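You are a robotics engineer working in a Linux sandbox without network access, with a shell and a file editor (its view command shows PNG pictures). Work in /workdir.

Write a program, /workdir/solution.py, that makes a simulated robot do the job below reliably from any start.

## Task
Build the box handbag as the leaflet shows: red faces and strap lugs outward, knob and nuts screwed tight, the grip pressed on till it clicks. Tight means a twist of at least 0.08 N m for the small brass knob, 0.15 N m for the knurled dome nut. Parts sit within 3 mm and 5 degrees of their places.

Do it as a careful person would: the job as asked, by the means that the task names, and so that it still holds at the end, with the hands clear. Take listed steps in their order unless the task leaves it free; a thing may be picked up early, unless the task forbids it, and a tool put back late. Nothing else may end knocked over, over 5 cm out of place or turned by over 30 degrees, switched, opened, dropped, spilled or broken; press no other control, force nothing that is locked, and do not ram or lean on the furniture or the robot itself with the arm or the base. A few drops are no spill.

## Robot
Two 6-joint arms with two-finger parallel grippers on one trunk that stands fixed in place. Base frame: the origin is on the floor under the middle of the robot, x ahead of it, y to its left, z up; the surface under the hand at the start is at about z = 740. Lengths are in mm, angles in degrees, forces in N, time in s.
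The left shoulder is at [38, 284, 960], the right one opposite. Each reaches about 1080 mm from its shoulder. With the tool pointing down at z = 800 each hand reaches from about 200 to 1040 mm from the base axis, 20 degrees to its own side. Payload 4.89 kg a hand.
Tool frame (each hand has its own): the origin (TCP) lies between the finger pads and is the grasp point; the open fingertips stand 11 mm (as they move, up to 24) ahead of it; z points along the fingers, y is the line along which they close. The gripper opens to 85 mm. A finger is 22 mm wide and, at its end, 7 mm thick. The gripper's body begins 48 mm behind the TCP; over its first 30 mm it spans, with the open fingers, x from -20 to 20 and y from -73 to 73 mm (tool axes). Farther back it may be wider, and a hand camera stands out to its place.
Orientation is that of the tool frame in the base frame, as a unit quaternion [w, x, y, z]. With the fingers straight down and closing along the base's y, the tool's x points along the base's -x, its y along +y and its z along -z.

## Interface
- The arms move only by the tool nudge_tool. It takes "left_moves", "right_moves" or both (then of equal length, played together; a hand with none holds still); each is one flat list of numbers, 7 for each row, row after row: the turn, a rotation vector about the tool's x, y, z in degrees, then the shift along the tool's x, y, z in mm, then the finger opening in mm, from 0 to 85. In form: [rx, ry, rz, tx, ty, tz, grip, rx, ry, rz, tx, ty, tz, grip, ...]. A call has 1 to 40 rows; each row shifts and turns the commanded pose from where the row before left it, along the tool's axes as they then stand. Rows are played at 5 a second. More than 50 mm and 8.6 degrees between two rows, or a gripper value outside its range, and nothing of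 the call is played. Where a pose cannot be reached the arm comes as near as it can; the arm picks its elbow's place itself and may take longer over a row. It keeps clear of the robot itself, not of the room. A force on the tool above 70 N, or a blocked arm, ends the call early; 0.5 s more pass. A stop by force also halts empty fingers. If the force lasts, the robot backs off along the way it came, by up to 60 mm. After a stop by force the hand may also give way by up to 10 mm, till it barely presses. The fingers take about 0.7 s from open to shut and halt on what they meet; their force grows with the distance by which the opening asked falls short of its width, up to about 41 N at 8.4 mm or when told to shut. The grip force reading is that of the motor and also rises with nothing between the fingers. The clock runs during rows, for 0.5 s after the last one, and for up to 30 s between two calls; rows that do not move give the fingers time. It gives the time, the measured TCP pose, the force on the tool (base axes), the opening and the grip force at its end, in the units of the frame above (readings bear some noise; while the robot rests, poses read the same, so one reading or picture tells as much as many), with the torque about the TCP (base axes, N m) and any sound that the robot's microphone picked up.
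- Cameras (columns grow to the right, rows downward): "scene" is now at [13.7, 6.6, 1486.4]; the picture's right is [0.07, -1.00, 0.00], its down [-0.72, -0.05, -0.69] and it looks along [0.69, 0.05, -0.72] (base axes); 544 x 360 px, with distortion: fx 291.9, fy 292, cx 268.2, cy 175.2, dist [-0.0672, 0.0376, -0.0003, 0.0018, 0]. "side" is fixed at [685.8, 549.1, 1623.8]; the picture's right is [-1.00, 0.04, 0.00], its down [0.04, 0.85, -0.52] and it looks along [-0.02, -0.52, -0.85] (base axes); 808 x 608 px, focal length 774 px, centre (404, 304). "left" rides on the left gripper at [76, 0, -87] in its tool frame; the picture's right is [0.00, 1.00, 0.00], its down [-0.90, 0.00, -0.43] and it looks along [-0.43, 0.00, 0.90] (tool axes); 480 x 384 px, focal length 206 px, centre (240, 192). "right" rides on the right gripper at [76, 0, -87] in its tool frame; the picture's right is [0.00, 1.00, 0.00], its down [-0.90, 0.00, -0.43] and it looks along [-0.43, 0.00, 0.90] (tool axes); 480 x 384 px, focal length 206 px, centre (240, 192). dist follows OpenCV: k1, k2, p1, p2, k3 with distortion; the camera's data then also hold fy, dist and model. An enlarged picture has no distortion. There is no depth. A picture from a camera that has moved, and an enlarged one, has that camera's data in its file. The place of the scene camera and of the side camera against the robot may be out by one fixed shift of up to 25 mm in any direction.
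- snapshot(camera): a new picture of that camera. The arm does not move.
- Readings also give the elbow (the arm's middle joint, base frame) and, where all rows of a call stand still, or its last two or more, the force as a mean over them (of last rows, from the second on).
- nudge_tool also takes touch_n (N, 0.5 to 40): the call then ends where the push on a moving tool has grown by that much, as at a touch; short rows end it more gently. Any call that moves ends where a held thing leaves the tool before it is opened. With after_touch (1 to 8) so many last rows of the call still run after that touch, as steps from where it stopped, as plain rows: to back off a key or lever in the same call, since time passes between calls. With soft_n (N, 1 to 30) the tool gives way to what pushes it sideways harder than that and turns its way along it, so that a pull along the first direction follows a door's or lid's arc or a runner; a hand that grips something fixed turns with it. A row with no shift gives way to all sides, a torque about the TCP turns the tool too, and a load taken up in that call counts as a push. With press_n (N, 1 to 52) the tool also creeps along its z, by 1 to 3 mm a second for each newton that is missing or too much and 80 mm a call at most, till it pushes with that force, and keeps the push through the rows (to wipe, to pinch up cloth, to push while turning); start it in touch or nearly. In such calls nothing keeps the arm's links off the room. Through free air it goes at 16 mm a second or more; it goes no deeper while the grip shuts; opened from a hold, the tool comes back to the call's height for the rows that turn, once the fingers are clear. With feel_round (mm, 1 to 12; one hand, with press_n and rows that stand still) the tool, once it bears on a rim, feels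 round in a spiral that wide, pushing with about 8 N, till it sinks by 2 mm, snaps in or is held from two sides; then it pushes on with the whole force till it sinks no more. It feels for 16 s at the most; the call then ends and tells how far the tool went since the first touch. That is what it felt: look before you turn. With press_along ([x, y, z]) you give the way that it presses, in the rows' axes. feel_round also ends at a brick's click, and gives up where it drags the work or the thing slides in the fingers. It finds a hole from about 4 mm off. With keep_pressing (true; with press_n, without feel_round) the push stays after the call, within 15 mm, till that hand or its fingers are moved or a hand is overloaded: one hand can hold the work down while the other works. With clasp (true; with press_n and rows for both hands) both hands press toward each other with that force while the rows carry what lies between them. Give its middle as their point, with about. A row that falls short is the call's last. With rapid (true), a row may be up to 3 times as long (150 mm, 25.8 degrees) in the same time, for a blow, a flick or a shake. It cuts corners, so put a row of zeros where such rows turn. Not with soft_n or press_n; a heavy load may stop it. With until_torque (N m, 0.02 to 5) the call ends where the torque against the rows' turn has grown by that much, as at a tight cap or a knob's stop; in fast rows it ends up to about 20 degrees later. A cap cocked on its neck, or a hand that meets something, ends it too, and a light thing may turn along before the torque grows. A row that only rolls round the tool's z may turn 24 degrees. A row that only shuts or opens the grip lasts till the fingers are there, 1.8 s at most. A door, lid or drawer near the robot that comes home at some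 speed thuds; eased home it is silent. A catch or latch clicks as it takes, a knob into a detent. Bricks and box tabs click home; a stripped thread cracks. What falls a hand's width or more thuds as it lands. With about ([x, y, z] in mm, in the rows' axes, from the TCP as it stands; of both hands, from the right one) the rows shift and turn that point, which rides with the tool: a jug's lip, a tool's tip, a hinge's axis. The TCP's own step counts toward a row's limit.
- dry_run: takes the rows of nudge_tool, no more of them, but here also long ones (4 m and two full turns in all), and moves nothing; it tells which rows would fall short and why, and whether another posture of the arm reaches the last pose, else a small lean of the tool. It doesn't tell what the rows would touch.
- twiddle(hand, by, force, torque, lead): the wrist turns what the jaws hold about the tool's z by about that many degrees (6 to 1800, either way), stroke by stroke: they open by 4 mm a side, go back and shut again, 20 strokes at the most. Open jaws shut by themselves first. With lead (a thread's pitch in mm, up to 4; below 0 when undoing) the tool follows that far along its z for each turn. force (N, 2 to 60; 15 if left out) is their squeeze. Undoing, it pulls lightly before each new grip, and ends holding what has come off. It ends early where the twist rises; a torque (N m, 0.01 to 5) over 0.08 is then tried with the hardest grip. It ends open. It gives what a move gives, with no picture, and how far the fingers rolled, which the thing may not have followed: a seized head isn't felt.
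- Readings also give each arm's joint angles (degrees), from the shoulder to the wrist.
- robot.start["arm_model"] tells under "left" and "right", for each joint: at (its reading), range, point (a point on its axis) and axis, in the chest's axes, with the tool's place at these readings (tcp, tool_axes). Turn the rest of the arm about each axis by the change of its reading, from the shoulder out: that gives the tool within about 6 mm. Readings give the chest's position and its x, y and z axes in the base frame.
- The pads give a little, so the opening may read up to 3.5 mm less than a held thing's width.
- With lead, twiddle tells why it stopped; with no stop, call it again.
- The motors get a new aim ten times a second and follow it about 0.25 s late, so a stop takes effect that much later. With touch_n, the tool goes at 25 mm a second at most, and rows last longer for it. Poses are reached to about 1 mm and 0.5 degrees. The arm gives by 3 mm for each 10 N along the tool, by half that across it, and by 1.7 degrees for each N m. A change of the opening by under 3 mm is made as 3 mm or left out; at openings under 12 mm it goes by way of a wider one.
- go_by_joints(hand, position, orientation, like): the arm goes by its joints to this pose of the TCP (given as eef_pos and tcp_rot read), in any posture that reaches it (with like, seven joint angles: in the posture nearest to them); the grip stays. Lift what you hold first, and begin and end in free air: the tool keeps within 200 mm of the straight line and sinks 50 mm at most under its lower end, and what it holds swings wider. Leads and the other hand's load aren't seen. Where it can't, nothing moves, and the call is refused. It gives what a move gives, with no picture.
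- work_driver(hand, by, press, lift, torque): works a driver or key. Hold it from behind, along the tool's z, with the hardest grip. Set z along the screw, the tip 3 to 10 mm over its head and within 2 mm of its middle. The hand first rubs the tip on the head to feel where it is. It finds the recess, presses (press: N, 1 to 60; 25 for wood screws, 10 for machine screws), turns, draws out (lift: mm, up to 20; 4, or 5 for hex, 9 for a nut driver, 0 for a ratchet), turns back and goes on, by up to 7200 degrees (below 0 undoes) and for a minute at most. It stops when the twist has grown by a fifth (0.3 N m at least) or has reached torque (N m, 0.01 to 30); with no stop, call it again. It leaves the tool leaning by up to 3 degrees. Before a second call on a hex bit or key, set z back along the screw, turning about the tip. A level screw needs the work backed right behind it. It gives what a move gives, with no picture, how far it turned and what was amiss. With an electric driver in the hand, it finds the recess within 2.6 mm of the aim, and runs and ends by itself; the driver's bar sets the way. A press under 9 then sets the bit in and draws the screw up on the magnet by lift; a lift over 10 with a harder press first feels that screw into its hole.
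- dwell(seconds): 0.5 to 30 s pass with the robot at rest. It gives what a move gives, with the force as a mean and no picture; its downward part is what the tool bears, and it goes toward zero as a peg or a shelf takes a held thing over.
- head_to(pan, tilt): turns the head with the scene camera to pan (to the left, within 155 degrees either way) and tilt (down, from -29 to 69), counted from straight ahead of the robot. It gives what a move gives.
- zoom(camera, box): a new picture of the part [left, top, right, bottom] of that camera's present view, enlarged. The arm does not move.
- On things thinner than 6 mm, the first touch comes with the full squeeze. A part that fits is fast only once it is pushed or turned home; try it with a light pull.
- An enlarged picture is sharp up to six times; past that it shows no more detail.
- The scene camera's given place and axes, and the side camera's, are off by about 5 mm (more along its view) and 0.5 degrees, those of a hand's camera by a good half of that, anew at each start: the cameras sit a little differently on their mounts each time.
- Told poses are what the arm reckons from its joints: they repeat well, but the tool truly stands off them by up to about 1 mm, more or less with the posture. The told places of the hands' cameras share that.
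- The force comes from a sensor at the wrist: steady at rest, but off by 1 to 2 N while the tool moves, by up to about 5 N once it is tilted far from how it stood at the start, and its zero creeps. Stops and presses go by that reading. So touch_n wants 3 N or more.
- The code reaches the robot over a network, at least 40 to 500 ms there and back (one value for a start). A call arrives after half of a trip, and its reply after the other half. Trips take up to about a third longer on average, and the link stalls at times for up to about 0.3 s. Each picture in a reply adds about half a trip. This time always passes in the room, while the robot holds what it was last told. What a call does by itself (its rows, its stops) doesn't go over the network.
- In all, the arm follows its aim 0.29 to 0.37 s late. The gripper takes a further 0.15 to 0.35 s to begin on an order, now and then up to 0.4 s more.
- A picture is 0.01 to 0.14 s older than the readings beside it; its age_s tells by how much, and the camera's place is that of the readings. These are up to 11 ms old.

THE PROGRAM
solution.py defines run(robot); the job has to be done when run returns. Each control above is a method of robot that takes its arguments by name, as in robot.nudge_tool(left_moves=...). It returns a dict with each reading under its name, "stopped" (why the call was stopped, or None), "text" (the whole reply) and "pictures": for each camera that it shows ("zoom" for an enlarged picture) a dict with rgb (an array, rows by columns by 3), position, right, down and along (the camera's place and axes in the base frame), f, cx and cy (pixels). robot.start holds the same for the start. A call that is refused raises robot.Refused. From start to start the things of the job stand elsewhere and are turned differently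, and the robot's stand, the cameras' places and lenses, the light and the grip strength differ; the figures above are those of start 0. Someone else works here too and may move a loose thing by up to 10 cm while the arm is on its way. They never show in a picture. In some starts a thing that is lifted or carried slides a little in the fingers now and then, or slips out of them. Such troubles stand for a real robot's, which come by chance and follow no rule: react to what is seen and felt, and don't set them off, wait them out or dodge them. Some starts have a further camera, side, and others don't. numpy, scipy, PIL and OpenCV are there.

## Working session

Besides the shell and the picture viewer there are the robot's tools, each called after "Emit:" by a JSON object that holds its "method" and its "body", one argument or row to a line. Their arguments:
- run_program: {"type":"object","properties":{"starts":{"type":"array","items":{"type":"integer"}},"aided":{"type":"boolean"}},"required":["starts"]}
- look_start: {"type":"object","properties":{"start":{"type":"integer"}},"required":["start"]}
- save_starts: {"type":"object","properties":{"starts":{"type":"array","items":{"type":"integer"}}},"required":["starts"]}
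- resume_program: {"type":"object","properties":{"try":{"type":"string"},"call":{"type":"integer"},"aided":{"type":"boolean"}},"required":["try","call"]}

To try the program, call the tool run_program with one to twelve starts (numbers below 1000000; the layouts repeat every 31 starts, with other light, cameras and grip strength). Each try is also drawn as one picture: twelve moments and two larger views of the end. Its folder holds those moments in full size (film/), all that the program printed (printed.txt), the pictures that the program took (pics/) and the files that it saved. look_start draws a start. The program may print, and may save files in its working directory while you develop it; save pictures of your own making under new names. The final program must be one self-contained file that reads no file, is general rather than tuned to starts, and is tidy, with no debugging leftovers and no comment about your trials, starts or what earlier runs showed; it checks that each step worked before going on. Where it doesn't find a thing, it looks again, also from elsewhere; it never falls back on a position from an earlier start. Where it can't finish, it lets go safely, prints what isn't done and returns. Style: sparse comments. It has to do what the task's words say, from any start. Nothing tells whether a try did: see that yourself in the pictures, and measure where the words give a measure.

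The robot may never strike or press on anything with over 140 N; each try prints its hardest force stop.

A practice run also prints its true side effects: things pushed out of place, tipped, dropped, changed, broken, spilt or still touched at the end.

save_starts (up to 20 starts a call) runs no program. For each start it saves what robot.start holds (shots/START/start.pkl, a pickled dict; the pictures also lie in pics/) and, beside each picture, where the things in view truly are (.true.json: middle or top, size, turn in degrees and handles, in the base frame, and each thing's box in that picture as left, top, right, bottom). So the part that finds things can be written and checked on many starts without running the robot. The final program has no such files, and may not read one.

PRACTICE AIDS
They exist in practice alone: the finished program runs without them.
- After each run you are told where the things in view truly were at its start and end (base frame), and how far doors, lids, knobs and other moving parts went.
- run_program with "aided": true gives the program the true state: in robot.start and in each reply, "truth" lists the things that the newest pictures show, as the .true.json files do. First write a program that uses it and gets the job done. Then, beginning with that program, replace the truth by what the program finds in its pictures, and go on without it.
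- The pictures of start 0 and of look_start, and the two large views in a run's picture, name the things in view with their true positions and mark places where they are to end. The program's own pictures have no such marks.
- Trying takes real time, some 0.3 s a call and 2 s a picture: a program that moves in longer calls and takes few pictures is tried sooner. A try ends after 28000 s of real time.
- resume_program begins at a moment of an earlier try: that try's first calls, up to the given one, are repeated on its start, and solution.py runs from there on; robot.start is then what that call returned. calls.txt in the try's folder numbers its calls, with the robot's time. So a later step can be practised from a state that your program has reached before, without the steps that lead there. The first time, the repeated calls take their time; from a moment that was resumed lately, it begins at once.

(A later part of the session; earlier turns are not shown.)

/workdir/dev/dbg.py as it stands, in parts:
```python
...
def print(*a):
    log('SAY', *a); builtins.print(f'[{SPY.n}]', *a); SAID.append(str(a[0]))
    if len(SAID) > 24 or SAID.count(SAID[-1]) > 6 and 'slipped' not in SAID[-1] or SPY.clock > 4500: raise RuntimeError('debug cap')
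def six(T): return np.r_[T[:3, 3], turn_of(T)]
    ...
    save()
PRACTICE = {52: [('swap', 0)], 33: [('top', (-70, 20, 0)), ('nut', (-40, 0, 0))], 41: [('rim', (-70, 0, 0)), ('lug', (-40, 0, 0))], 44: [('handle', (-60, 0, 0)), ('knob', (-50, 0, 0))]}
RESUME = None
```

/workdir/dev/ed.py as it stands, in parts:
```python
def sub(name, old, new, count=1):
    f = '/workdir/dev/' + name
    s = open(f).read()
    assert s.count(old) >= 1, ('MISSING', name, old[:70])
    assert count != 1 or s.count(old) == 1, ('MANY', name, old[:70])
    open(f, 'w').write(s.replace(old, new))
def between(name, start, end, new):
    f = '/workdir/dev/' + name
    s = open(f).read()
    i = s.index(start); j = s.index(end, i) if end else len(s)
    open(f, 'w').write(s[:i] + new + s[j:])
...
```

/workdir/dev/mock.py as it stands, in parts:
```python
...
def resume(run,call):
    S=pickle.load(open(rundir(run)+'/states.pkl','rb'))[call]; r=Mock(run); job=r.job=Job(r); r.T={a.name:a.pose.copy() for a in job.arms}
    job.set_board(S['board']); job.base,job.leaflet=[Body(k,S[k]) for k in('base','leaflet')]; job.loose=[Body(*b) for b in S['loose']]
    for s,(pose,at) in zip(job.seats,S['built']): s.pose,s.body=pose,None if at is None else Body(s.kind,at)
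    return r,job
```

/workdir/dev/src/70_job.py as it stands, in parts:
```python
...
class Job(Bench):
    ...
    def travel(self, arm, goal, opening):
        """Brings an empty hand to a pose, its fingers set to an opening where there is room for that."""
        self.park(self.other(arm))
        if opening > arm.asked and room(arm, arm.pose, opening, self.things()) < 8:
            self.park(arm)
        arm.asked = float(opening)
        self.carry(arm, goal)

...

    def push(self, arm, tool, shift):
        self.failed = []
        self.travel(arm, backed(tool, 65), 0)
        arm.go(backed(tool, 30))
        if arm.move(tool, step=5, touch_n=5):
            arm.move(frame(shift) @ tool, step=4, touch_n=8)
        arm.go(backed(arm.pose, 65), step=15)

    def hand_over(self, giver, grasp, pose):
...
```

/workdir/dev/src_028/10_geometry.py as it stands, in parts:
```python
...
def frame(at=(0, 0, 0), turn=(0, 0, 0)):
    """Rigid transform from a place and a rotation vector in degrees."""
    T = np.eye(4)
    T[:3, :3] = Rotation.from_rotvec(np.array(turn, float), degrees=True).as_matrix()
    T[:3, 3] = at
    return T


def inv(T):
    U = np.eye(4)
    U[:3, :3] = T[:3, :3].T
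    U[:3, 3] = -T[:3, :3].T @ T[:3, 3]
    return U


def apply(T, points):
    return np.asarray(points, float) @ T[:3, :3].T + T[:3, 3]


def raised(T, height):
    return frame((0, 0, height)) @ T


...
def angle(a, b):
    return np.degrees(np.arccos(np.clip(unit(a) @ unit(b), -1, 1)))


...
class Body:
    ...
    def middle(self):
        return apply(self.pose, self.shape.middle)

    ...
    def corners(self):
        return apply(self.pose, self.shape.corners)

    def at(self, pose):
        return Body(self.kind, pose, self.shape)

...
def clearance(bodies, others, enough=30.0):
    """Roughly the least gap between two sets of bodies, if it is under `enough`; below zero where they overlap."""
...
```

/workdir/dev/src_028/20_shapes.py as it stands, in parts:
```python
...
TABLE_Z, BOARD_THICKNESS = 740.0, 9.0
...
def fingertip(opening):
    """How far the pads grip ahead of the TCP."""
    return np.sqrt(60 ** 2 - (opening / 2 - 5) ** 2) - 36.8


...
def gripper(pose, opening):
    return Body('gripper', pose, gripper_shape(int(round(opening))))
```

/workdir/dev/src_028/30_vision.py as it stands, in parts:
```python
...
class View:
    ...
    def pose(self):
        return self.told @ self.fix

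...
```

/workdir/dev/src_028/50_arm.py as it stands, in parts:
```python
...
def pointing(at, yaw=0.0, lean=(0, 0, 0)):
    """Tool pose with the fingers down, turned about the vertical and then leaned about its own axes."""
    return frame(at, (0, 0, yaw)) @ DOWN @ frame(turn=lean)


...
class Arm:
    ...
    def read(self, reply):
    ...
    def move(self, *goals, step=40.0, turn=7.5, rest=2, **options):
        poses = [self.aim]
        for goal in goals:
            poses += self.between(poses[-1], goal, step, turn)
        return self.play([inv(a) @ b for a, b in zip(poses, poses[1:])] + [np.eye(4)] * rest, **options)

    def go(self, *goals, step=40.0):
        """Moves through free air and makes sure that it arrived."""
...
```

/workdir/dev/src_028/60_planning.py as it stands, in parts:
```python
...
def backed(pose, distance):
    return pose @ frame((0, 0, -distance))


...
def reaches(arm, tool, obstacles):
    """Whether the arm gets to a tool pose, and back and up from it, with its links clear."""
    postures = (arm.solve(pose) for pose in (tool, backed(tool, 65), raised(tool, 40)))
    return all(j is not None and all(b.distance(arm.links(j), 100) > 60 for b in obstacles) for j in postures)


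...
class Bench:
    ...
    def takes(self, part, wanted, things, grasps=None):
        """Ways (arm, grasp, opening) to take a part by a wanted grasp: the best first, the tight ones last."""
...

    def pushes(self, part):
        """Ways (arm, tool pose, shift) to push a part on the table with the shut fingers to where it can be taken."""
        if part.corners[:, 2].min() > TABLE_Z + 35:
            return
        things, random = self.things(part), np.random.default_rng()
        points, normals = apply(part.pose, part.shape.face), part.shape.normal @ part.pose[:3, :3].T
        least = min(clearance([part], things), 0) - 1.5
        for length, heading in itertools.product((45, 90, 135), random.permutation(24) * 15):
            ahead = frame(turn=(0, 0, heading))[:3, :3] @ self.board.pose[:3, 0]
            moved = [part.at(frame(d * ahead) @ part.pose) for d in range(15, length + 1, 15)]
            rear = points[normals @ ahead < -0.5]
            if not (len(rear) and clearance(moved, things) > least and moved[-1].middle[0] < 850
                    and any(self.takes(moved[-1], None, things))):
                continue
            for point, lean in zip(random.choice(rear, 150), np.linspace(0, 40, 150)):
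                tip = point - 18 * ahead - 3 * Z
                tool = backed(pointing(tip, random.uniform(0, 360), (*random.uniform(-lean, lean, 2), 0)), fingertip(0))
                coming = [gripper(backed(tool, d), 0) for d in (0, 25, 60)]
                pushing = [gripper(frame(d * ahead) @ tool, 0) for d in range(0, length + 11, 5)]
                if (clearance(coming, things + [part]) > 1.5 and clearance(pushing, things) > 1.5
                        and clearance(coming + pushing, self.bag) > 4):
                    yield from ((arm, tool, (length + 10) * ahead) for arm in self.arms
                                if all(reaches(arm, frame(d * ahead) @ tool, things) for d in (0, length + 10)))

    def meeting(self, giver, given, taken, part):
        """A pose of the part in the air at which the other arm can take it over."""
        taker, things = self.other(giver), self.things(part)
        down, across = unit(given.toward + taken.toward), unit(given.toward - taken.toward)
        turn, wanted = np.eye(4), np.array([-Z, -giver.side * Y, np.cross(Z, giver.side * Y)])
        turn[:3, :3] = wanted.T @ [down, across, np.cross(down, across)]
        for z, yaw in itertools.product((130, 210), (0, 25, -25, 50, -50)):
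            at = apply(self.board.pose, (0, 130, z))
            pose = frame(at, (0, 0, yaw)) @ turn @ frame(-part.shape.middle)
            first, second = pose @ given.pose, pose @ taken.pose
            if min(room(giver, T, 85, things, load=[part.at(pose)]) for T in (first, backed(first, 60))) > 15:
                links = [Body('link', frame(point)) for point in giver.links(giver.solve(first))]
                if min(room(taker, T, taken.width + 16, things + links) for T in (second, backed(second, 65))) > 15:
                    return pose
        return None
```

```bash
cd /workdir; export OMP_NUM_THREADS=1 OPENBLAS_NUM_THREADS=1; cat dev/ed.py; cat > dev/e1.py <<'E'
exec(open('/workdir/dev/ed.py').read())
s=open('/workdir/dev/src/60_planning.py').read()
a=s.index('    def pushes(self, part):'); b=s.index('    def meeting(')
s=s[:a]+'''    def pushes(self, part):
        """Ways (arm, tool pose, shift, on top) to slide a part with the shut fingers to where it can be taken.

        They push it from behind or, where they cannot get there, bear on its top and draw it along."""
        if part.corners[:, 2].min() > TABLE_Z + 35:
            return
        things, random = self.things(part), np.random.default_rng()
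        points, normals = apply(part.pose, part.shape.face), part.shape.normal @ part.pose[:3, :3].T
        least = min(clearance([part], things), 0) - 1.5
        for on_top, length, heading in itertools.product((False, True), (45, 90, 135), random.permutation(24) * 15):
            ahead = frame(turn=(0, 0, heading))[:3, :3] @ self.board.pose[:3, 0]
            moved = [part.at(frame(d * ahead) @ part.pose) for d in range(15, length + 1, 15)]
            facing = points[normals[:, 2] > 0.9 if on_top else normals @ ahead < -0.5]
            if not (len(facing) and clearance(moved, things) > least and moved[-1].middle[0] < 850
                    and any(self.takes(moved[-1], None, things))):
                continue
            for point, lean in zip(random.choice(facing, 150), np.linspace(0, 40, 150)):
                tool = backed(pointing(point, random.uniform(0, 360), (*random.uniform(-lean, lean, 2), 0)), fingertip(0))
                lowest = min(gripper(tool, 0).corners, key=lambda corner: corner[2])
                tool = frame(0.7 * point + 0.3 * facing.mean(axis=0) - lowest + 3 * Z if on_top else -18 * ahead - 3 * Z) @ tool
                coming = [gripper(backed(tool, d), 0) for d in (0, 25, 60)]
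                sliding = [gripper(frame(d * ahead - 4 * Z * on_top) @ tool, 0) for d in range(0, length + 11, 5)]
                if (clearance(coming, things + [part]) > 1.5 and clearance(sliding, things) > 1.5
                        and clearance(coming + sliding, self.bag) > 4):
                    yield from ((arm, tool, (length + 10) * ahead, on_top) for arm in self.arms
                                if all(reaches(arm, frame(d * ahead) @ tool, things) for d in (0, length + 10)))

'''+s[b:]
open('/workdir/dev/src/60_planning.py','w').write(s)
sub(J,'''    def push(self, arm, tool, shift):
        self.failed = []
        self.travel(arm, backed(tool, 65), 0)
        arm.go(backed(tool, 30))
        if arm.move(tool, step=5, touch_n=5):
            arm.move(frame(shift) @ tool, step=4, touch_n=8)
        arm.go(backed(arm.pose, 65), step=15)
''','''    def push(self, arm, tool, shift, on_top):
        self.failed = []
        self.travel(arm, backed(tool, 65), 0)
        arm.go(backed(tool, 30))
        ready = arm.move(tool, step=5, touch_n=5)
        if ready and on_top:
            ready = not arm.move(raised(tool, -7), step=1.5, touch_n=4)
            arm.move(raised(arm.pose, -1 if ready else 3))
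        if ready:
            arm.move(frame(shift) @ arm.aim, step=4, touch_n=12 if on_top else 8)
        arm.go(backed(arm.pose, 65), step=15)
''')
E
python3 dev/e1.py; cat > dev/x.py <<'E'
exec(open('/workdir/dev/mock.py').read())
import time
r,job=resume('029_start41',546)
B=inv(job.board.pose)
part=[b for b in job.loose if b.kind=='lug'][0]
for k in range(3):
    t=time.time()
    w=next(job.pushes(part),None)
    print(time.time()-t, w and (w[0].name, six(B@w[1]), B[:3,:3]@w[2], w[3], angle(w[1][:3,2],-Z), apply(B,min(gripper(w[1],0).corners,key=lambda c:c[2]))))
E
python3 dev/x.py
```

```text
def sub(name, old, new, count=1):
    f = '/workdir/dev/' + name
    s = open(f).read()
    assert s.count(old) >= 1, ('MISSING', name, old[:70])
    assert count != 1 or s.count(old) == 1, ('MANY', name, old[:70])
    open(f, 'w').write(s.replace(old, new))
def between(name, start, end, new):
    f = '/workdir/dev/' + name
    s = open(f).read()
    i = s.index(start); j = s.index(end, i) if end else len(s)
    open(f, 'w').write(s[:i] + new + s[j:])
G, S, V, F, A, P, J = ['src/' + n + '.py' for n in ('10_geometry', '20_shapes', '30_vision', '40_finding', '50_arm', '60_planning', '70_job')]
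20.618157625198364 ('left', array([100.79,  52.27,  33.19, 145.85, -18.8 ,  31.72]), array([38.89, 38.89, -0.  ]), True, np.float64(38.11765608732888), array([100.87,  47.79,   7.  ]))
16.185633420944214 ('left', array([108.49,  50.34,  32.32,  43.67, 162.29, -50.59]), array([47.63, 27.5 , -0.  ]), True, np.float64(33.7954782603073), array([100.87,  47.79,   7.  ]))
16.396518230438232 ('left', array([112.58,  52.07,  32.53, 127.43, -90.45,  47.28]), array([-14.24,  53.13,  -0.  ]), True, np.float64(37.49446107656547), array([109.53,  45.39,   7.  ]))
```

```bash
cd /workdir; export OMP_NUM_THREADS=1 OPENBLAS_NUM_THREADS=1; ls runs | tail -8; cat > dev/e1.py <<'E'
exec(open('/workdir/dev/ed.py').read())
sub(P,'''                tool = backed(pointing(point, random.uniform(0, 360), (*random.uniform(-lean, lean, 2), 0)), fingertip(0))
                lowest = min(gripper(tool, 0).corners, key=lambda corner: corner[2])
                tool = frame(0.7 * point + 0.3 * facing.mean(axis=0) - lowest + 3 * Z if on_top else -18 * ahead - 3 * Z) @ tool
''','''                tool = pointing(point - 18 * ahead - 3 * Z, random.uniform(0, 360), random.uniform(-lean, lean, 3))
                tool = backed(tool, fingertip(0))
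                if on_top:
                    lowest = min(gripper(tool, 0).corners, key=lambda corner: corner[2])
                    tool = frame(0.75 * point + 0.25 * facing.mean(axis=0) + 3 * Z - lowest) @ tool
''')
sub(J,'raised(tool, -7), step=1.5, touch_n=4','raised(tool, -9), step=1.5, touch_n=4')
between('dbg.py','PRACTICE = {52',None,"PRACTICE = {}\nRESUME = ('029_start41', 546)\n")
E
python3 dev/e1.py; python3 dev/x.py; cat dev/build.py; python3 dev/build.py dev/dbg.py; tail -3 solution.py; grep -n "^546\|^ *546" runs/029_start41*/calls.txt | cut -c1-200
```

```text
027_start21
029_start33
029_start37
029_start39
029_start41
029_start44
029_start46
029_start52
17.298186779022217 ('left', array([  91.41,   56.94,   30.8 ,  -35.68, -157.4 ,   48.43]), array([38.89, 38.89, -0.  ]), True, np.float64(35.27711865680392), array([96.67, 46.36,  7.  ]))
17.54406976699829 ('left', array([117.83,  53.7 ,  32.05, 133.07, -69.9 , -44.22]), array([47.63, 27.5 , -0.  ]), True, np.float64(40.046495234644134), array([112.93,  46.32,   7.  ]))
25.412057638168335 ('left', array([122.49,  48.62,  31.68,  26.71, 170.32, -46.56]), array([27.5 , 47.63, -0.  ]), True, np.float64(30.257924340276894), array([112.93,  46.32,   7.  ]))
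import sys,glob
src='\n\n\n'.join(open(f).read().strip('\n') for f in sorted(glob.glob('/workdir/dev/src/*.py')))
extra=''.join(open('/workdir/dev/'+f).read() for f in sys.argv[1:])
open('/workdir/solution.py','w').write(src.rstrip()+'\n'+('\n\n'+extra if extra else ''))
    save()
PRACTICE = {52: [('swap', 0)], 33: [('top', (-70, 20, 0)), ('nut', (-40, 0, 0))], 41: [('rim', (-70, 0, 0)), ('lug', (-40, 0, 0))], 44: [('handle', (-60, 0, 0)), ('knob', (-50, 0, 0))]}
RESUME = None
546:546 1024.6 s zoom
Traceback (most recent call last):
  File "/workdir/dev/build.py", line 3, in <module>
    extra=''.join(open('/workdir/dev/'+f).read() for f in sys.argv[1:])
  File "/workdir/dev/build.py", line 3, in <genexpr>
    extra=''.join(open('/workdir/dev/'+f).read() for f in sys.argv[1:])
                  ~~~~^^^^^^^^^^^^^^^^^^^
FileNotFoundError: [Errno 2] No such file or directory: '/workdir/dev/dev/dbg.py'
```

```bash
cd /workdir; python3 dev/build.py dbg.py; tail -3 solution.py
```

```text
    save()
PRACTICE = {}
RESUME = ('029_start41', 546)
```

Emit:
{"method": "resume_program", "body": {
  "try": "029_start41",
  "call": 546,
  "aided": true
}}

```text
start 41: the program ran to its end; ended at 3084 s after 998 calls; force stops 0; side effects: none; picture: runs/030_start41/film.png
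truly, at the start (base frame, mm): walnut bag end middle [601.0, 133.0, 790.0], turned 94.0 degrees; walnut bag end middle [458.0, 203.0, 790.0], turned -90.0 degrees; badge leather panel middle [595.0, 250.0, 787.0], turned -90.0 degrees; cream divider middle [645.0, 250.0, 783.0], turned -90.0 degrees; pocket leather panel middle [697.0, 250.0, 787.0], turned 90.0 degrees; walnut bag rim middle [682.0, -329.0, 761.0], turned 79.0 degrees; leather bag top middle [600.0, -250.0, 758.0], turned -90.0 degrees; strap lug middle [500.0, 81.0, 759.0], turned 90.0 degrees; black collar middle [426.0, -94.0, 754.0], turned 168.0 degrees; strap lug middle [500.0, -81.0, 759.0], turned -90.0 degrees; black collar middle [686.0, 89.0, 754.0], turned 92.0 degrees; brass bag handle middle [474.0, -269.0, 779.0], turned -36.0 degrees; small brass knob middle [547.0, 68.0, 757.0], turned 152.0 degrees; black leather grip middle [491.0, -3.0, 757.0], turned 120.0 degrees; knurled dome nut middle [545.0, 274.0, 758.0], turned -8.0 degrees; knurled dome nut middle [397.0, 19.0, 749.0], turned 96.0 degrees
truly, at the end (base frame, mm): walnut bag end middle [621.0, 88.0, 806.0], turned 90.0 degrees; walnut bag end middle [618.0, -88.0, 806.0], turned -92.0 degrees; badge leather panel middle [597.0, 1.0, 808.0], turned -91.0 degrees; cream divider middle [619.0, 0.0, 804.0], turned -91.0 degrees; pocket leather panel middle [641.0, 0.0, 808.0], turned 89.0 degrees; walnut bag rim middle [619.0, 0.0, 851.0], turned 89.0 degrees; leather bag top middle [619.0, 0.0, 858.0], turned 89.0 degrees; strap lug middle [618.0, -99.0, 857.0], turned -93.0 degrees; black collar middle [618.0, -88.0, 864.0], turned -127.0 degrees; strap lug middle [621.0, 98.0, 857.0], turned 89.0 degrees; black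 collar middle [620.0, 88.0, 864.0], turned 3.0 degrees; brass bag handle middle [620.0, 0.0, 899.0], turned 89.0 degrees; small brass knob middle [619.0, 0.0, 868.0], turned 15.0 degrees; black leather grip middle [620.0, 0.0, 927.0], turned -91.0 degrees; knurled dome nut middle [621.0, 88.0, 882.0], turned -149.0 degrees; knurled dome nut middle [619.0, -88.0, 882.0], turned -4.0 degrees
[593] found no way to take the lug
[1075] found no way to take the lug
[1544] The handbag is built.
```

```bash
cd /workdir; dev/brief.sh 030_start41 170 | grep -v STOCK | head -70; grep -n -A12 "DO push" runs/030_start41/log.txt | cut -c1-260 | head -120
```

```text
[547 1026] lug: SHOVE RESCUE pushL
[555 1068] survey:
[593 1101] lug: SHOVE RESCUE
[593 1101] !! found no way to take the lug
[593 1101] survey:
[631 1164] lug: SHOVE RESCUE pushL
[637 1197] survey:
[675 1230] lug: SHOVE RESCUE pushL
[682 1274] survey:
[720 1309] lug: SHOVE RESCUE pushL
[726 1354] survey:
[764 1388] lug: SHOVE RESCUE pushL
[770 1434] survey:
[809 1471] lug: SHOVE RESCUE pushL
[815 1512] survey:
[853 1546] lug: SHOVE RESCUE pushL
[859 1591] survey:
[897 1625] lug: SHOVE RESCUE pushL
[903 1664] survey:
[942 1700] lug: SHOVE RESCUE pushL
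[948 1744] survey:
[986 1777] lug: SHOVE RESCUE pushL
[992 1812] survey:
[1030 1846] lug: SHOVE RESCUE pushL
[1037 1897] survey:
[1075 1931] lug: SHOVE RESCUE
[1075 1931] !! found no way to take the lug
[1075 1931] survey:
[1113 1994] lug: takeL i:T h0.84(0.6,0.2,0.3,0,0) mountL h0.73(0.6,0.5,0.3,0,0) v26.2 v26.2 v26.2 v15.1 v25.3 v-0.2 s:T y-1.6 y0.7
[1150 2068] collar: takeR i:T h0.8(-0.1,0,0.2,0,0) put_downR
[1166 2111] collar: takeR i:T h0.81(0.7,0.1,0,0,-0.2) mountR h0.84(0.7,0.1,0,0,-0.2) v0.3 s:T y-2.3 y0.6 y-2.2 y2.0 y2.4 y0.7 STRAIGHTEN
[1216 2193] collar: takeR i:T h0.82(0.1,0.1,-0.2,0,0) mountR h0.85(0,0.1,-0.2,0,0) v-0.5 s:T y0.2 y0.6
[1243 2235] handle: takeR i:T h0.7(-0.4,0,0.3,0,0) mountR h0.73(0,-0.1,0.3,0,0) v-0.5 s:T y1.2 y-0.0
[1266 2276] nut: takeL i:T h0.8(0.1,0.2,-0.1,0,-0.1) mountL h0.81(0.1,0.2,-0.1,0,-0.1) v6.2 t0.5 t0.7 s:T y15.0 y-9.2 y15.5 takeL i:T h0.78(0.2,0.1,-0.4,0,0.1) t-0.2 t-0.
[1393 2653] nut: takeL i:T h0.74(1.4,0.1,0.6,0,-0.2) t-0.3 t-0.1 t0.4 s:T y0.5 y0.5
[1426 2734] nut: takeL i:T h0.76(-1.2,0.1,-0.3,0,0) mountL h0.82(-1.2,0.1,-0.3,0,0) v5.3 t0.2 t0.7 s:T y0.1 y-1.5
[1514 3027] grip: takeR i:T h0.82(-0.3,0,-0.2,0,-0.1) mountR h0.84(0.2,0,-0.2,0,-0.1) v1.9 s:T y-0.2 y-1.7
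[1544 3084] !! The handbag is built.
6:[547 1026 w1322 c21] DO push left [566. 105. 781. -79. 151. -40.] [-38.83  38.96   0.  ] True
7-[548 1050 w1335 c21]   nudge r 16  [378.9, -409.1, 1098.6] F [0.4, 0.4, -0.2] T [-0.03, 0.04, 0.0] w 30.4 j -22.7 
8-[549 1055 w1339 c22]   nudge l 14  [546.0, 126.9, 839.4] F [0.8, 1.2, 0.2] T [-0.16, 0.1, -0.06] w 0.0 j 68.5 
9-[550 1056 w1340 c22]   nudge l 3  [556.6, 115.1, 808.5] F [0.7, 1.4, 0.3] T [-0.18, 0.1, -0.06] w 0.0 j 69.7 
10-[551 1059 w1344 c22]   nudge l 9 {'touch_n': 5} [565.3, 105.0, 781.1] F [0.4, 2.1, 1.4] T [-0.19, 0.06, -0.06] w 0.0 j 70.7 
11-[552 1061 w1351 c22]   nudge l 8 {'touch_n': 4} [565.5, 105.2, 776.6] F [0.6, 0.6, 1.1] T [-0.07, 0.04, -0.06] w 0.0 j 70.6 stopped in row 6 (left hand): the force on the tool changed by as much as was asked; the commanded pose now lies on the row's line, a
12-[553 1062 w1356 c22]   nudge l 3  [565.2, 105.5, 776.7] F [-0.6, 1.9, 2.6] T [-0.19, -0.05, -0.04] w 0.0 j 70.6 
13-[554 1066 w1372 c22]   nudge l 16 {'touch_n': 12} [526.9, 143.7, 777.0] F [2.1, -0.6, 3.5] T [-0.2, -0.01, -0.08] w 0.0 j 66.7 
14-[555 1068 w1376 c22]   nudge l 7  [507.9, 166.0, 834.7] F [0.7, 0.9, -0.3] T [-0.15, 0.06, -0.05] w 0.0 j 64.0 
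15-[555 1068 w1376 c22] STEP survey
16-[556 1071 w1378 c22]   nudge l 11  [489.4, 190.7, 1048.7] F [0.2, 1.0, 0.2] T [-0.18, 0.04, -0.02] w 85.3 j 12.2 
17-[561 1075 w1382 c22]   nudge l 13  [609.6, 281.2, 1048.6] F [-0.2, 0.8, 0.0] T [-0.12, 0.0, -0.01] w 85.3 j -74.3 
18-[566 1081 w1388 c22]   nudge l 20  [519.1, 331.4, 1048.6] F [1.2, 0.5, 0.3] T [-0.09, 0.18, 0.01] w 85.3 j 54.2 
--
42:[631 1164 w1518 c72] DO push left [ 567.   99.  780.  103. -112.   75.] [-55.     0.09   0.  ] True
43-[632 1187 w1529 c72]   nudge l 16  [539.7, 143.6, 818.7] F [1.5, 1.8, -0.3] T [-0.18, 0.04, -0.15] w 0.0 j 95.1 
44-[633 1188 w1530 c72]   nudge l 3  [554.0, 120.1, 798.3] F [1.4, 2.7, -0.1] T [-0.24, 0.05, -0.21] w 0.0 j 99.3 
45-[634 1191 w1532 c72]   nudge l 9 {'touch_n': 5} [566.4, 98.6, 780.2] F [1.4, 2.3, 0.0] T [-0.2, 0.07, -0.17] w 0.0 j 102.6 
46-[635 1193 w1536 c72]   nudge l 8 {'touch_n': 4} [566.4, 98.8, 772.0] F [2.0, 1.5, 1.9] T [-0.26, 0.02, -0.23] w 0.0 j 102.6 
47-[636 1195 w1540 c72]   nudge l 3  [566.1, 98.7, 774.2] F [1.2, 1.3, -0.4] T [-0.16, 0.03, -0.11] w 0.0 j 102.6 
48-[637 1197 w1542 c72]   nudge l 7  [539.5, 143.5, 812.6] F [1.5, 1.6, -0.5] T [-0.18, 0.05, -0.17] w 0.0 j 95.0 
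49-[637 1197 w1542 c72] STEP survey
50-[638 1201 w1545 c72]   nudge l 16  [489.3, 191.5, 1048.9] F [0.0, 0.9, 0.4] T [-0.14, 0.01, -0.03] w 85.3 j 11.8 
51-[643 1205 w1549 c73]   nudge l 12  [609.5, 281.3, 1048.3] F [0.1, 0.6, 0.6] T [-0.11, 0.01, 0.0] w 85.3 j -74.5 
52-[648 1211 w1554 c73]   nudge l 21  [519.7, 330.6, 1048.5] F [0.7, 0.6, 0.6] T [-0.11, 0.09, -0.01] w 85.3 j 54.2 
53-[653 1214 w1558 c73]   nudge l 10  [380.4, 409.6, 1099.2] F [0.0, 0.7, -0.1] T [-0.11, -0.02, 0.01] w 85.3 j -22.8 
54-[654 1217 w1560 c73]   nudge r 9  [489.0, -189.5, 1048.7] F [0.1, 0.0, 0.1] T [0.0, -0.03, 0.0] w 84.8 j 12.2 
--
62:[675 1230 w1602 c96] DO push left [561.  86. 780. 138.  61.  16.] [-27.42  47.68   0.  ] True
63-[676 1260 w1620 c97]   nudge l 23  [536.6, 108.9, 835.0] F [0.6, 1.5, 0.8] T [-0.16, 0.09, -0.08] w 0.0 j -116.0 
64-[677 1262 w1622 c97]   nudge l 3  [548.9, 97.1, 805.2] F [0.9, 1.1, 0.5] T [-0.14, 0.1, -0.09] w 0.0 j -114.9 
65-[678 1264 w1624 c97]   nudge l 9 {'touch_n': 5} [560.6, 85.7, 779.3] F [0.9, 2.1, 1.0] T [-0.21, 0.13, -0.12] w 0.0 j -114.0 
66-[679 1266 w1628 c97]   nudge l 8 {'touch_n': 4} [560.7, 85.6, 771.4] F [1.1, 1.4, 0.9] T [-0.14, 0.14, -0.1] w 0.0 j -113.7 stopped in row 8 (left hand): the force on the tool changed by as much as was asked; the commanded pose now lies on the row's line, a
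67-[680 1268 w1634 c97]   nudge l 3  [560.7, 85.6, 771.4] F [1.1, 1.2, 3.3] T [-0.14, 0.11, -0.1] w 0.0 j -113.7 
68-[681 1272 w1650 c97]   nudge l 16 {'touch_n': 12} [534.1, 132.7, 771.4] F [2.7, -1.2, 3.6] T [-0.2, 0.13, -0.16] w 0.0 j -118.6 
69-[682 1274 w1654 c97]   nudge l 7  [509.3, 155.2, 826.3] F [0.8, 1.3, 0.4] T [-0.13, 0.1, -0.08] w 0.0 j -121.0 
70-[682 1274 w1654 c97] STEP survey
71-[683 1279 w1657 c97]   nudge l 21  [488.9, 190.9, 1049.3] F [0.4, 1.2, 0.3] T [-0.2, 0.06, -0.01] w 85.3 j 11.9 
72-[688 1283 w1662 c97]   nudge l 12  [609.8, 280.7, 1048.9] F [-0.2, 0.9, 0.2] T [-0.17, -0.01, 0.01] w 85.3 j -74.5 
73-[693 1289 w1668 c97]   nudge l 21  [519.1, 330.7, 1049.2] F [-0.1, 1.0, 1.1] T [-0.18, -0.02, 0.0] w 85.3 j 54.4 
74-[698 1293 w1672 c97]   nudge l 11  [380.1, 409.3, 1100.5] F [0.0, 0.5, 0.6] T [-0.09, 0.01, 0.02] w 85.3 j -22.8 
--
83:[720 1309 w1725 c129] DO push left [565. 102. 781. 121.  91.  59.] [-49.86  86.69   0.  ] True
84-[721 1344 w1745 c129]   nudge l 18  [520.5, 92.0, 825.7] F [0.4, 0.9, 0.0] T [-0.06, 0.05, -0.11] w 0.0 j -81.4 
85-[722 1346 w1746 c129]   nudge l 3  [544.5, 97.4, 801.4] F [0.9, 0.5, 0.7] T [-0.04, 0.15, -0.1] w 0.0 j -84.1 
86-[723 1348 w1748 c129]   nudge l 8 {'touch_n': 5} [565.4, 102.4, 780.4] F [0.6, 0.3, 0.0] T [-0.02, 0.07, -0.04] w 0.0 j -85.7 
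87-[724 1351 w1750 c129]   nudge l 8 {'touch_n': 4} [565.6, 102.3, 772.2] F [0.8, 0.7, 0.5] T [-0.05, 0.15, -0.11] w 0.0 j -85.7 
88-[725 1352 w1751 c129]   nudge l 3  [565.4, 102.1, 775.4] F [1.3, 0.9, -0.4] T [-0.07, 0.11, -0.12] w 0.0 j -85.7 
89-[726 1354 w1756 c129]   nudge l 7  [520.2, 91.1, 820.3] F [0.9, 0.2, 0.3] T [0.0, 0.12, -0.04] w 0.0 j -81.7 
90-[726 1354 w1756 c129] STEP survey
91-[727 1359 w1759 c129]   nudge l 18  [489.4, 190.5, 1049.3] F [0.5, 0.8, 0.3] T [-0.13, 0.07, 0.0] w 85.3 j 12.1 
92-[732 1363 w1763 c129]   nudge l 12  [609.4, 280.9, 1049.3] F [-0.1, 0.7, 1.1] T [-0.15, -0.02, 0.02] w 85.3 j -74.3 
93-[737 1368 w1769 c129]   nudge l 20  [519.0, 331.4, 1049.5] F [0.6, 0.0, 0.6] T [-0.01, 0.08, 0.0] w 85.3 j 54.6 
94-[742 1372 w1773 c129]   nudge l 11  [379.4, 409.8, 1100.0] F [1.2, 0.5, 1.0] T [-0.11, 0.18, -0.01] w 85.3 j -22.9 
95-[743 1375 w1775 c130]   nudge r 9  [488.6, -189.1, 1048.4] F [0.3, -0.1, -0.1] T [0.03, 0.02, 0.01] w 84.8 j 12.3 
--
103:[764 1388 w1827 c163] DO push left [ 568.  104.  780. -104.  114.  -31.] [-37.3  140.12   0.  ] True
104-[765 1424 w1846 c163]   nudge l 18  [533.6, 106.4, 834.1] F [1.4, 1.0, 0.9] T [-0.11, 0.25, -0.1] w 0.0 j 106.8 
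105-[766 1425 w1848 c163]   nudge l 3  [551.6, 105.3, 804.7] F [0.5, 0.9, 1.3] T [-0.09, 0.17, -0.1] w 0.0 j 106.1 
106-[767 1428 w1850 c163]   nudge l 8 {'touch_n': 5} [568.0, 104.6, 779.9] F [0.3, 0.7, 1.3] T [-0.08, 0.13, -0.08] w 0.0 j 105.5 
107-[768 1430 w1854 c163]   nudge l 9 {'touch_n': 4} [567.9, 103.7, 771.5] F [0.9, 0.5, 3.8] T [-0.15, 0.18, -0.11] w 0.0 j 105.5 
108-[769 1432 w1857 c163]   nudge l 3  [567.8, 103.8, 774.5] F [0.9, 1.0, 0.9] T [-0.1, 0.18, -0.1] w 0.0 j 105.5 
109-[770 1434 w1859 c163]   nudge l 7  [533.8, 105.6, 829.4] F [1.5, 0.4, 0.2] T [-0.03, 0.19, -0.08] w 0.0 j 106.9 
110-[770 1434 w1859 c163] STEP survey
111-[771 1438 w1862 c163]   nudge l 15  [381.6, 410.1, 1099.8] F [0.5, 0.4, 0.9] T [-0.09, 0.08, -0.01] w 0.0 j -22.9 
112-[772 1441 w1863 c163]   nudge l 9  [488.5, 190.8, 1048.7] F [-0.3, 0.9, 0.5] T [-0.14, -0.01, 0.0] w 84.8 j 12.1 
113-[777 1445 w1867 c164]   nudge l 13  [609.4, 280.9, 1048.7] F [-0.4, 0.6, 1.0] T [-0.12, -0.04, 0.0] w 84.8 j -74.5 
114-[782 1451 w1873 c164]   nudge l 21  [519.6, 330.9, 1048.7] F [0.3, 0.2, 1.2] T [-0.03, 0.03, 0.0] w 84.8 j 54.5 
115-[787 1455 w1877 c164]   nudge l 11  [379.7, 409.7, 1099.8] F [0.2, 1.0, 0.9] T [-0.16, 0.02, -0.01] w 84.8 j -23.1 
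--
124:[809 1471 w1924 c190] DO push left [ 564.  103.  780. -116.  101.  -70.] [-38.83  38.96   0.  ] True
125-[810 1502 w1941 c190]   nudge l 18  [520.8, 127.0, 821.5] F [1.4, 1.3, 0.6] T [-0.08, 0.15, -0.18] w 0.0 j 116.3 
126-[811 1504 w1943 c190]   nudge l 3  [544.2, 114.6, 799.0] F [1.3, 1.7, 0.6] T [-0.12, 0.14, -0.24] w 0.0 j 117.0 
127-[812 1506 w1945 c190]   nudge l 8 {'touch_n': 5} [564.8, 103.0, 780.3] F [0.9, 0.9, 0.1] T [-0.08, 0.04, -0.11] w 0.0 j 117.6 
128-[813 1508 w1950 c190]   nudge l 8 {'touch_n': 4} [564.1, 103.3, 771.8] F [2.4, 0.8, 2.7] T [-0.03, 0.17, -0.19] w 0.0 j 117.1 
129-[814 1510 w1953 c190]   nudge l 3  [563.8, 103.5, 774.1] F [1.6, 1.5, -0.5] T [-0.14, 0.07, -0.23] w 0.0 j 117.1 
130-[815 1512 w1955 c190]   nudge l 7  [519.7, 126.9, 815.5] F [1.9, 1.2, -0.2] T [-0.11, 0.13, -0.21] w 0.0 j 115.8 
131-[815 1512 w1955 c190] STEP survey
132-[816 1516 w1958 c190]   nudge l 17  [490.0, 190.4, 1049.7] F [0.3, 0.5, 0.7] T [-0.1, 0.06, -0.02] w 85.3 j 12.0 
133-[821 1520 w1963 c190]   nudge l 12  [609.5, 280.3, 1049.6] F [-0.2, 0.6, 1.4] T [-0.13, -0.03, 0.0] w 85.3 j -74.3 
134-[826 1526 w1969 c190]   nudge l 20  [519.2, 331.1, 1049.4] F [-0.1, 0.0, 1.3] T [-0.03, -0.01, 0.0] w 85.3 j 54.3 
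135-[831 1530 w1973 c191]   nudge l 11  [380.5, 410.0, 1101.2] F [0.4, 0.4, 1.1] T [-0.1, 0.06, 0.01] w 85.3 j -23.0 
136-[832 1532 w1975 c191]   nudge r 9  [489.4, -188.5, 1049.4] F [0.3, 0.2, -0.3] T [-0.02, 0.01, 0.02] w 84.8 j 12.4 
--
144:[853 1546 w2026 c225] DO push left [564.  90. 781. 115.  86.  14.] [-86.52  50.14   0.  ] True
145-[854 1581 w2046 c225]   nudge l 17  [532.0, 113.8, 832.3] F [1.0, 1.2, 0.8] T [-0.09, 0.16, -0.13] w 0.0 j -89.4 
146-[855 1582 w2048 c225]   nudge l 3  [549.2, 100.8, 804.9] F [0.8, 1.4, 0.7] T [-0.14, 0.13, -0.13] w 0.0 j -88.4 
147-[856 1585 w2050 c225]   nudge l 9 {'touch_n': 5} [563.7, 89.7, 780.6] F [1.1, 1.5, 0.7] T [-0.13, 0.14, -0.14] w 0.0 j -87.6 
148-[857 1587 w2055 c225]   nudge l 8 {'touch_n': 4} [563.8, 89.9, 772.5] F [0.7, 0.7, 2.4] T [-0.08, 0.12, -0.09] w 0.0 j -87.6 
149-[858 1589 w2059 c225]   nudge l 3  [564.2, 89.6, 775.3] F [0.8, 1.5, 0.5] T [-0.16, 0.13, -0.12] w 0.0 j -87.6 
150-[859 1591 w2061 c225]   nudge l 7  [533.2, 112.7, 826.5] F [0.9, 1.6, 0.2] T [-0.16, 0.11, -0.16] w 0.0 j -89.3 
151-[859 1591 w2061 c225] STEP survey
152-[860 1595 w2064 c225]   nudge l 18  [489.9, 191.0, 1049.7] F [-0.4, 0.8, 0.2] T [-0.15, -0.04, -0.01] w 85.3 j 11.8 
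153-[865 1599 w2068 c225]   nudge l 12  [610.0, 281.3, 1048.5] F [-0.5, 0.5, 0.7] T [-0.13, -0.05, 0.0] w 85.3 j -74.7 
154-[870 1605 w2075 c225]   nudge l 21  [520.2, 330.7, 1048.8] F [0.1, 0.6, 1.1] T [-0.09, 0.03, 0.01] w 85.3 j 54.1 
155-[875 1609 w2079 c225]   nudge l 10  [379.7, 409.2, 1099.8] F [0.1, 0.2, 0.2] T [-0.05, 0.02, 0.0] w 85.3 j -22.4 
156-[876 1611 w2081 c225]   nudge r 9  [488.7, -189.5, 1048.3] F [0.6, 0.3, -0.5] T [-0.01, 0.04, 0.01] w 84.8 j 12.4 
--
164:[897 1625 w2124 c250] DO push left [564.  88. 781.  98. 132.  63.] [-53.1   14.32   0.  ] True
165-[898 1655 w2140 c250]   nudge l 16  [535.0, 56.1, 829.5] F [-0.1, -1.0, 0.7] T [0.06, 0.09, -0.02] w 0.0 j -33.6 
166-[899 1656 w2142 c250]   nudge l 3  [550.7, 73.7, 802.8] F [-0.2, -1.1, 0.6] T [0.07, 0.05, -0.02] w 0.0 j -36.7 
167-[900 1658 w2143 c250]   nudge l 8 {'touch_n': 5} [563.8, 88.2, 781.1] F [-0.2, -0.3, 0.1] T [0.03, 0.02, -0.08] w 0.0 j -39.3 
168-[901 1661 w2147 c250]   nudge l 8 {'touch_n': 4} [563.7, 88.3, 772.8] F [0.1, 0.0, 2.5] T [-0.04, 0.07, -0.07] w 0.0 j -39.3 
169-[902 1662 w2150 c250]   nudge l 3  [563.7, 88.3, 775.6] F [-0.3, -0.5, -0.1] T [0.06, 0.0, -0.06] w 0.0 j -39.3 
170-[903 1664 w2152 c250]   nudge l 7  [534.5, 55.4, 823.9] F [0.0, -0.7, 0.0] T [0.09, 0.04, -0.03] w 0.0 j -33.6 
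171-[903 1664 w2152 c250] STEP survey
172-[904 1668 w2155 c250]   nudge l 14  [380.6, 410.2, 1100.3] F [-0.1, 0.7, 0.4] T [-0.13, -0.02, 0.0] w 0.0 j -23.3 
173-[905 1671 w2157 c250]   nudge l 9  [489.7, 190.7, 1048.6] F [-0.2, 0.7, 1.1] T [-0.13, -0.01, 0.01] w 85.3 j 11.9 
174-[910 1675 w2162 c251]   nudge l 12  [609.3, 281.0, 1048.9] F [-0.4, 0.6, 1.2] T [-0.12, -0.04, 0.0] w 85.3 j -74.2 
175-[915 1680 w2167 c251]   nudge l 20  [519.5, 331.5, 1048.8] F [0.0, 0.2, 0.5] T [-0.06, 0.01, 0.01] w 85.3 j 54.1 
176-[920 1684 w2171 c251]   nudge l 10  [379.6, 409.4, 1100.1] F [0.3, 0.7, 1.0] T [-0.12, 0.05, 0.0] w 85.3 j -23.1 
--
185:[942 1700 w2221 c280] DO push left [563.  95. 781. -96. 133. -63.] [-38.83  38.96   0.  ] True
186-[943 1734 w2240 c280]   nudge l 14  [533.4, 128.7, 828.1] F [0.7, 1.8, 0.5] T [-0.16, 0.08, -0.1] w 0.0 j 85.6 
187-[944 1735 w2241 c280]   nudge l 3  [549.2, 111.1, 802.7] F [1.0, 1.8, 0.6] T [-0.15, 0.12, -0.13] w 0.0 j 87.7 
188-[945 1738 w2243 c280]   nudge l 9 {'touch_n': 5} [563.0, 96.0, 780.6] F [1.1, 1.4, 0.2] T [-0.12, 0.1, -0.11] w 0.0 j 88.9 
189-[946 1740 w2248 c280]   nudge l 8 {'touch_n': 4} [562.9, 96.0, 772.7] F [0.7, 1.5, 3.1] T [-0.13, 0.06, -0.11] w 0.0 j 88.9 
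190-[947 1742 w2250 c280]   nudge l 3  [563.1, 97.0, 774.5] F [0.6, 1.1, 0.2] T [-0.08, 0.05, -0.07] w 0.0 j 88.8 
191-[948 1744 w2252 c280]   nudge l 7  [533.7, 129.6, 823.0] F [1.5, 0.6, -0.4] T [-0.09, 0.1, -0.11] w 0.0 j 85.0 
192-[948 1744 w2252 c280] STEP survey
```

```bash
cd /workdir; export OMP_NUM_THREADS=1 OPENBLAS_NUM_THREADS=1; sed -i 's/raised(tool, -9), step=1.5, touch_n=4/raised(tool, -12), step=1.5, touch_n=4/' dev/src/70_job.py; python3 dev/build.py; python3 -c "import solution; print('imports', callable(solution.run))"; awk 'length>120' solution.py | wc -l; grep -n "open(\|pickle\|truth\|PRACTICE\|RESUME" solution.py; wc -l solution.py; tail -3 solution.py
```

```text
imports True
0
2157 solution.py
            print(trouble)
    undone = [seat.kind for seat in job.seats if not seat.body]
    print('Not done: ' + ', '.join(undone) if undone else 'The handbag is built.')
```

Emit:
{"method": "run_program", "body": {
  "starts": [26]
}}

```text
start 26: the program ran to its end; ended at 1908 s after 867 calls; force stops 0; side effects: none; picture: runs/031_start26/film.png
truly, at the start (base frame, mm): walnut bag end middle [596.0, 310.0, 790.0], turned -98.0 degrees; walnut bag end middle [510.0, 171.0, 790.0], turned 14.0 degrees; badge leather panel middle [695.0, 200.0, 787.0], turned -90.0 degrees; cream divider middle [745.0, 200.0, 783.0], turned -90.0 degrees; pocket leather panel middle [797.0, 200.0, 787.0], turned 90.0 degrees; walnut bag rim middle [781.0, -374.0, 761.0], turned 91.0 degrees; leather bag top middle [700.0, -300.0, 758.0], turned -90.0 degrees; strap lug middle [600.0, 31.0, 759.0], turned 90.0 degrees; black collar middle [583.0, 265.0, 754.0], turned -39.0 degrees; strap lug middle [600.0, -131.0, 759.0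], turned -90.0 degrees; black collar middle [498.0, -277.0, 745.0], turned 74.0 degrees; brass bag handle middle [600.0, -392.0, 779.0], turned -59.0 degrees; small brass knob middle [658.0, -123.0, 757.0], turned 112.0 degrees; black leather grip middle [665.0, 23.0, 757.0], turned 90.0 degrees; knurled dome nut middle [669.0, 308.0, 758.0], turned 8.0 degrees; knurled dome nut middle [546.0, -130.0, 758.0], turned -152.0 degrees
truly, at the end (base frame, mm): walnut bag end middle [721.0, -139.0, 806.0], turned -90.0 degrees; walnut bag end middle [721.0, 37.0, 806.0], turned 90.0 degrees; badge leather panel middle [699.0, -50.0, 808.0], turned -90.0 degrees; cream divider middle [721.0, -50.0, 804.0], turned -90.0 degrees; pocket leather panel middle [743.0, -50.0, 808.0], turned 90.0 degrees; walnut bag rim middle [721.0, -51.0, 851.0], turned 90.0 degrees; leather bag top middle [721.0, -51.0, 858.0], turned 90.0 degrees; strap lug middle [721.0, 48.0, 857.0], turned 89.0 degrees; black collar middle [721.0, 37.0, 864.0], turned 165.0 degrees; strap lug middle [721.0, -149.0, 857.0], turned -91.0 degrees; black collar middle [721.0, -139.0, 864.0], turned 160.0 degrees; brass bag handle middle [721.0, -50.0, 899.0], turned 90.0 degrees; small brass knob middle [721.0, -51.0, 868.0], turned 148.0 degrees; black leather grip middle [721.0, -50.0, 927.0], turned 90.0 degrees; knurled dome nut middle [720.0, -139.0, 882.0], turned -150.0 degrees; knurled dome nut middle [721.0, 37.0, 882.0], turned -113.0 degrees
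no free way for the left hand
the top slipped out of the fingers
The handbag is built.
```

```bash
cd /workdir; cp -r dev/src dev/src_031; cp solution.py dev/solution_031.py; md5sum solution.py; cat runs/031_start26/printed.txt; ls -la --time-style=full-iso runs/031_start26 | head -20; free -m; ps aux --sort=-%cpu | head -5
```

```text
d4203031e2f7a362b969a6ff71b5f836  solution.py
no free way for the left hand
the top slipped out of the fingers
The handbag is built.
total 1736
drwxr-xr-x  4 agent agent    4096 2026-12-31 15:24:41.143240523 +0000 .
drwxr-xr-x 91 agent agent    4096 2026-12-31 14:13:16.403432946 +0000 ..
-rw-r--r--  1 agent agent   18073 1970-01-01 00:00:00.000000000 +0000 calls.txt
drwxr-xr-x  2 agent agent    4096 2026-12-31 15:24:41.051240527 +0000 film
-rw-r--r--  1 agent agent 1602768 1970-01-01 00:00:00.000000000 +0000 film.png
drwxr-xr-x  2 agent agent   20480 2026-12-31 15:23:58.991713025 +0000 pics
-rw-r--r--  1 agent agent      87 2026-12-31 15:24:01.888801406 +0000 printed.txt
-rw-r--r--  1 agent agent  111810 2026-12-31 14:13:16.412365448 +0000 solution.py
               total        used        free      shared  buff/cache   available
Mem:            3984         297        3745          13         131        3687
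Swap:              0           0           0
USER       PID %CPU %MEM    VSZ   RSS TTY      STAT START   TIME COMMAND
root         1  0.4  0.3  67792 14916 ?        S<Ll Dec30   9:23 /process_api --firecracker-init --addr 0.0.0.0:2024 --max-ws-buffer-size 32768 --block-local-connections --log-vsock-port 5002 --control-vsock-port 5001 --listen-vsock-port 2024 --tcp-readiness-only --auth-required
root        51  0.0  0.0      0     0 ?        S    Dec30   0:30 [kswapd0]
root        15  0.0  0.0      0     0 ?        I    Dec30   0:17 [rcu_preempt]
```

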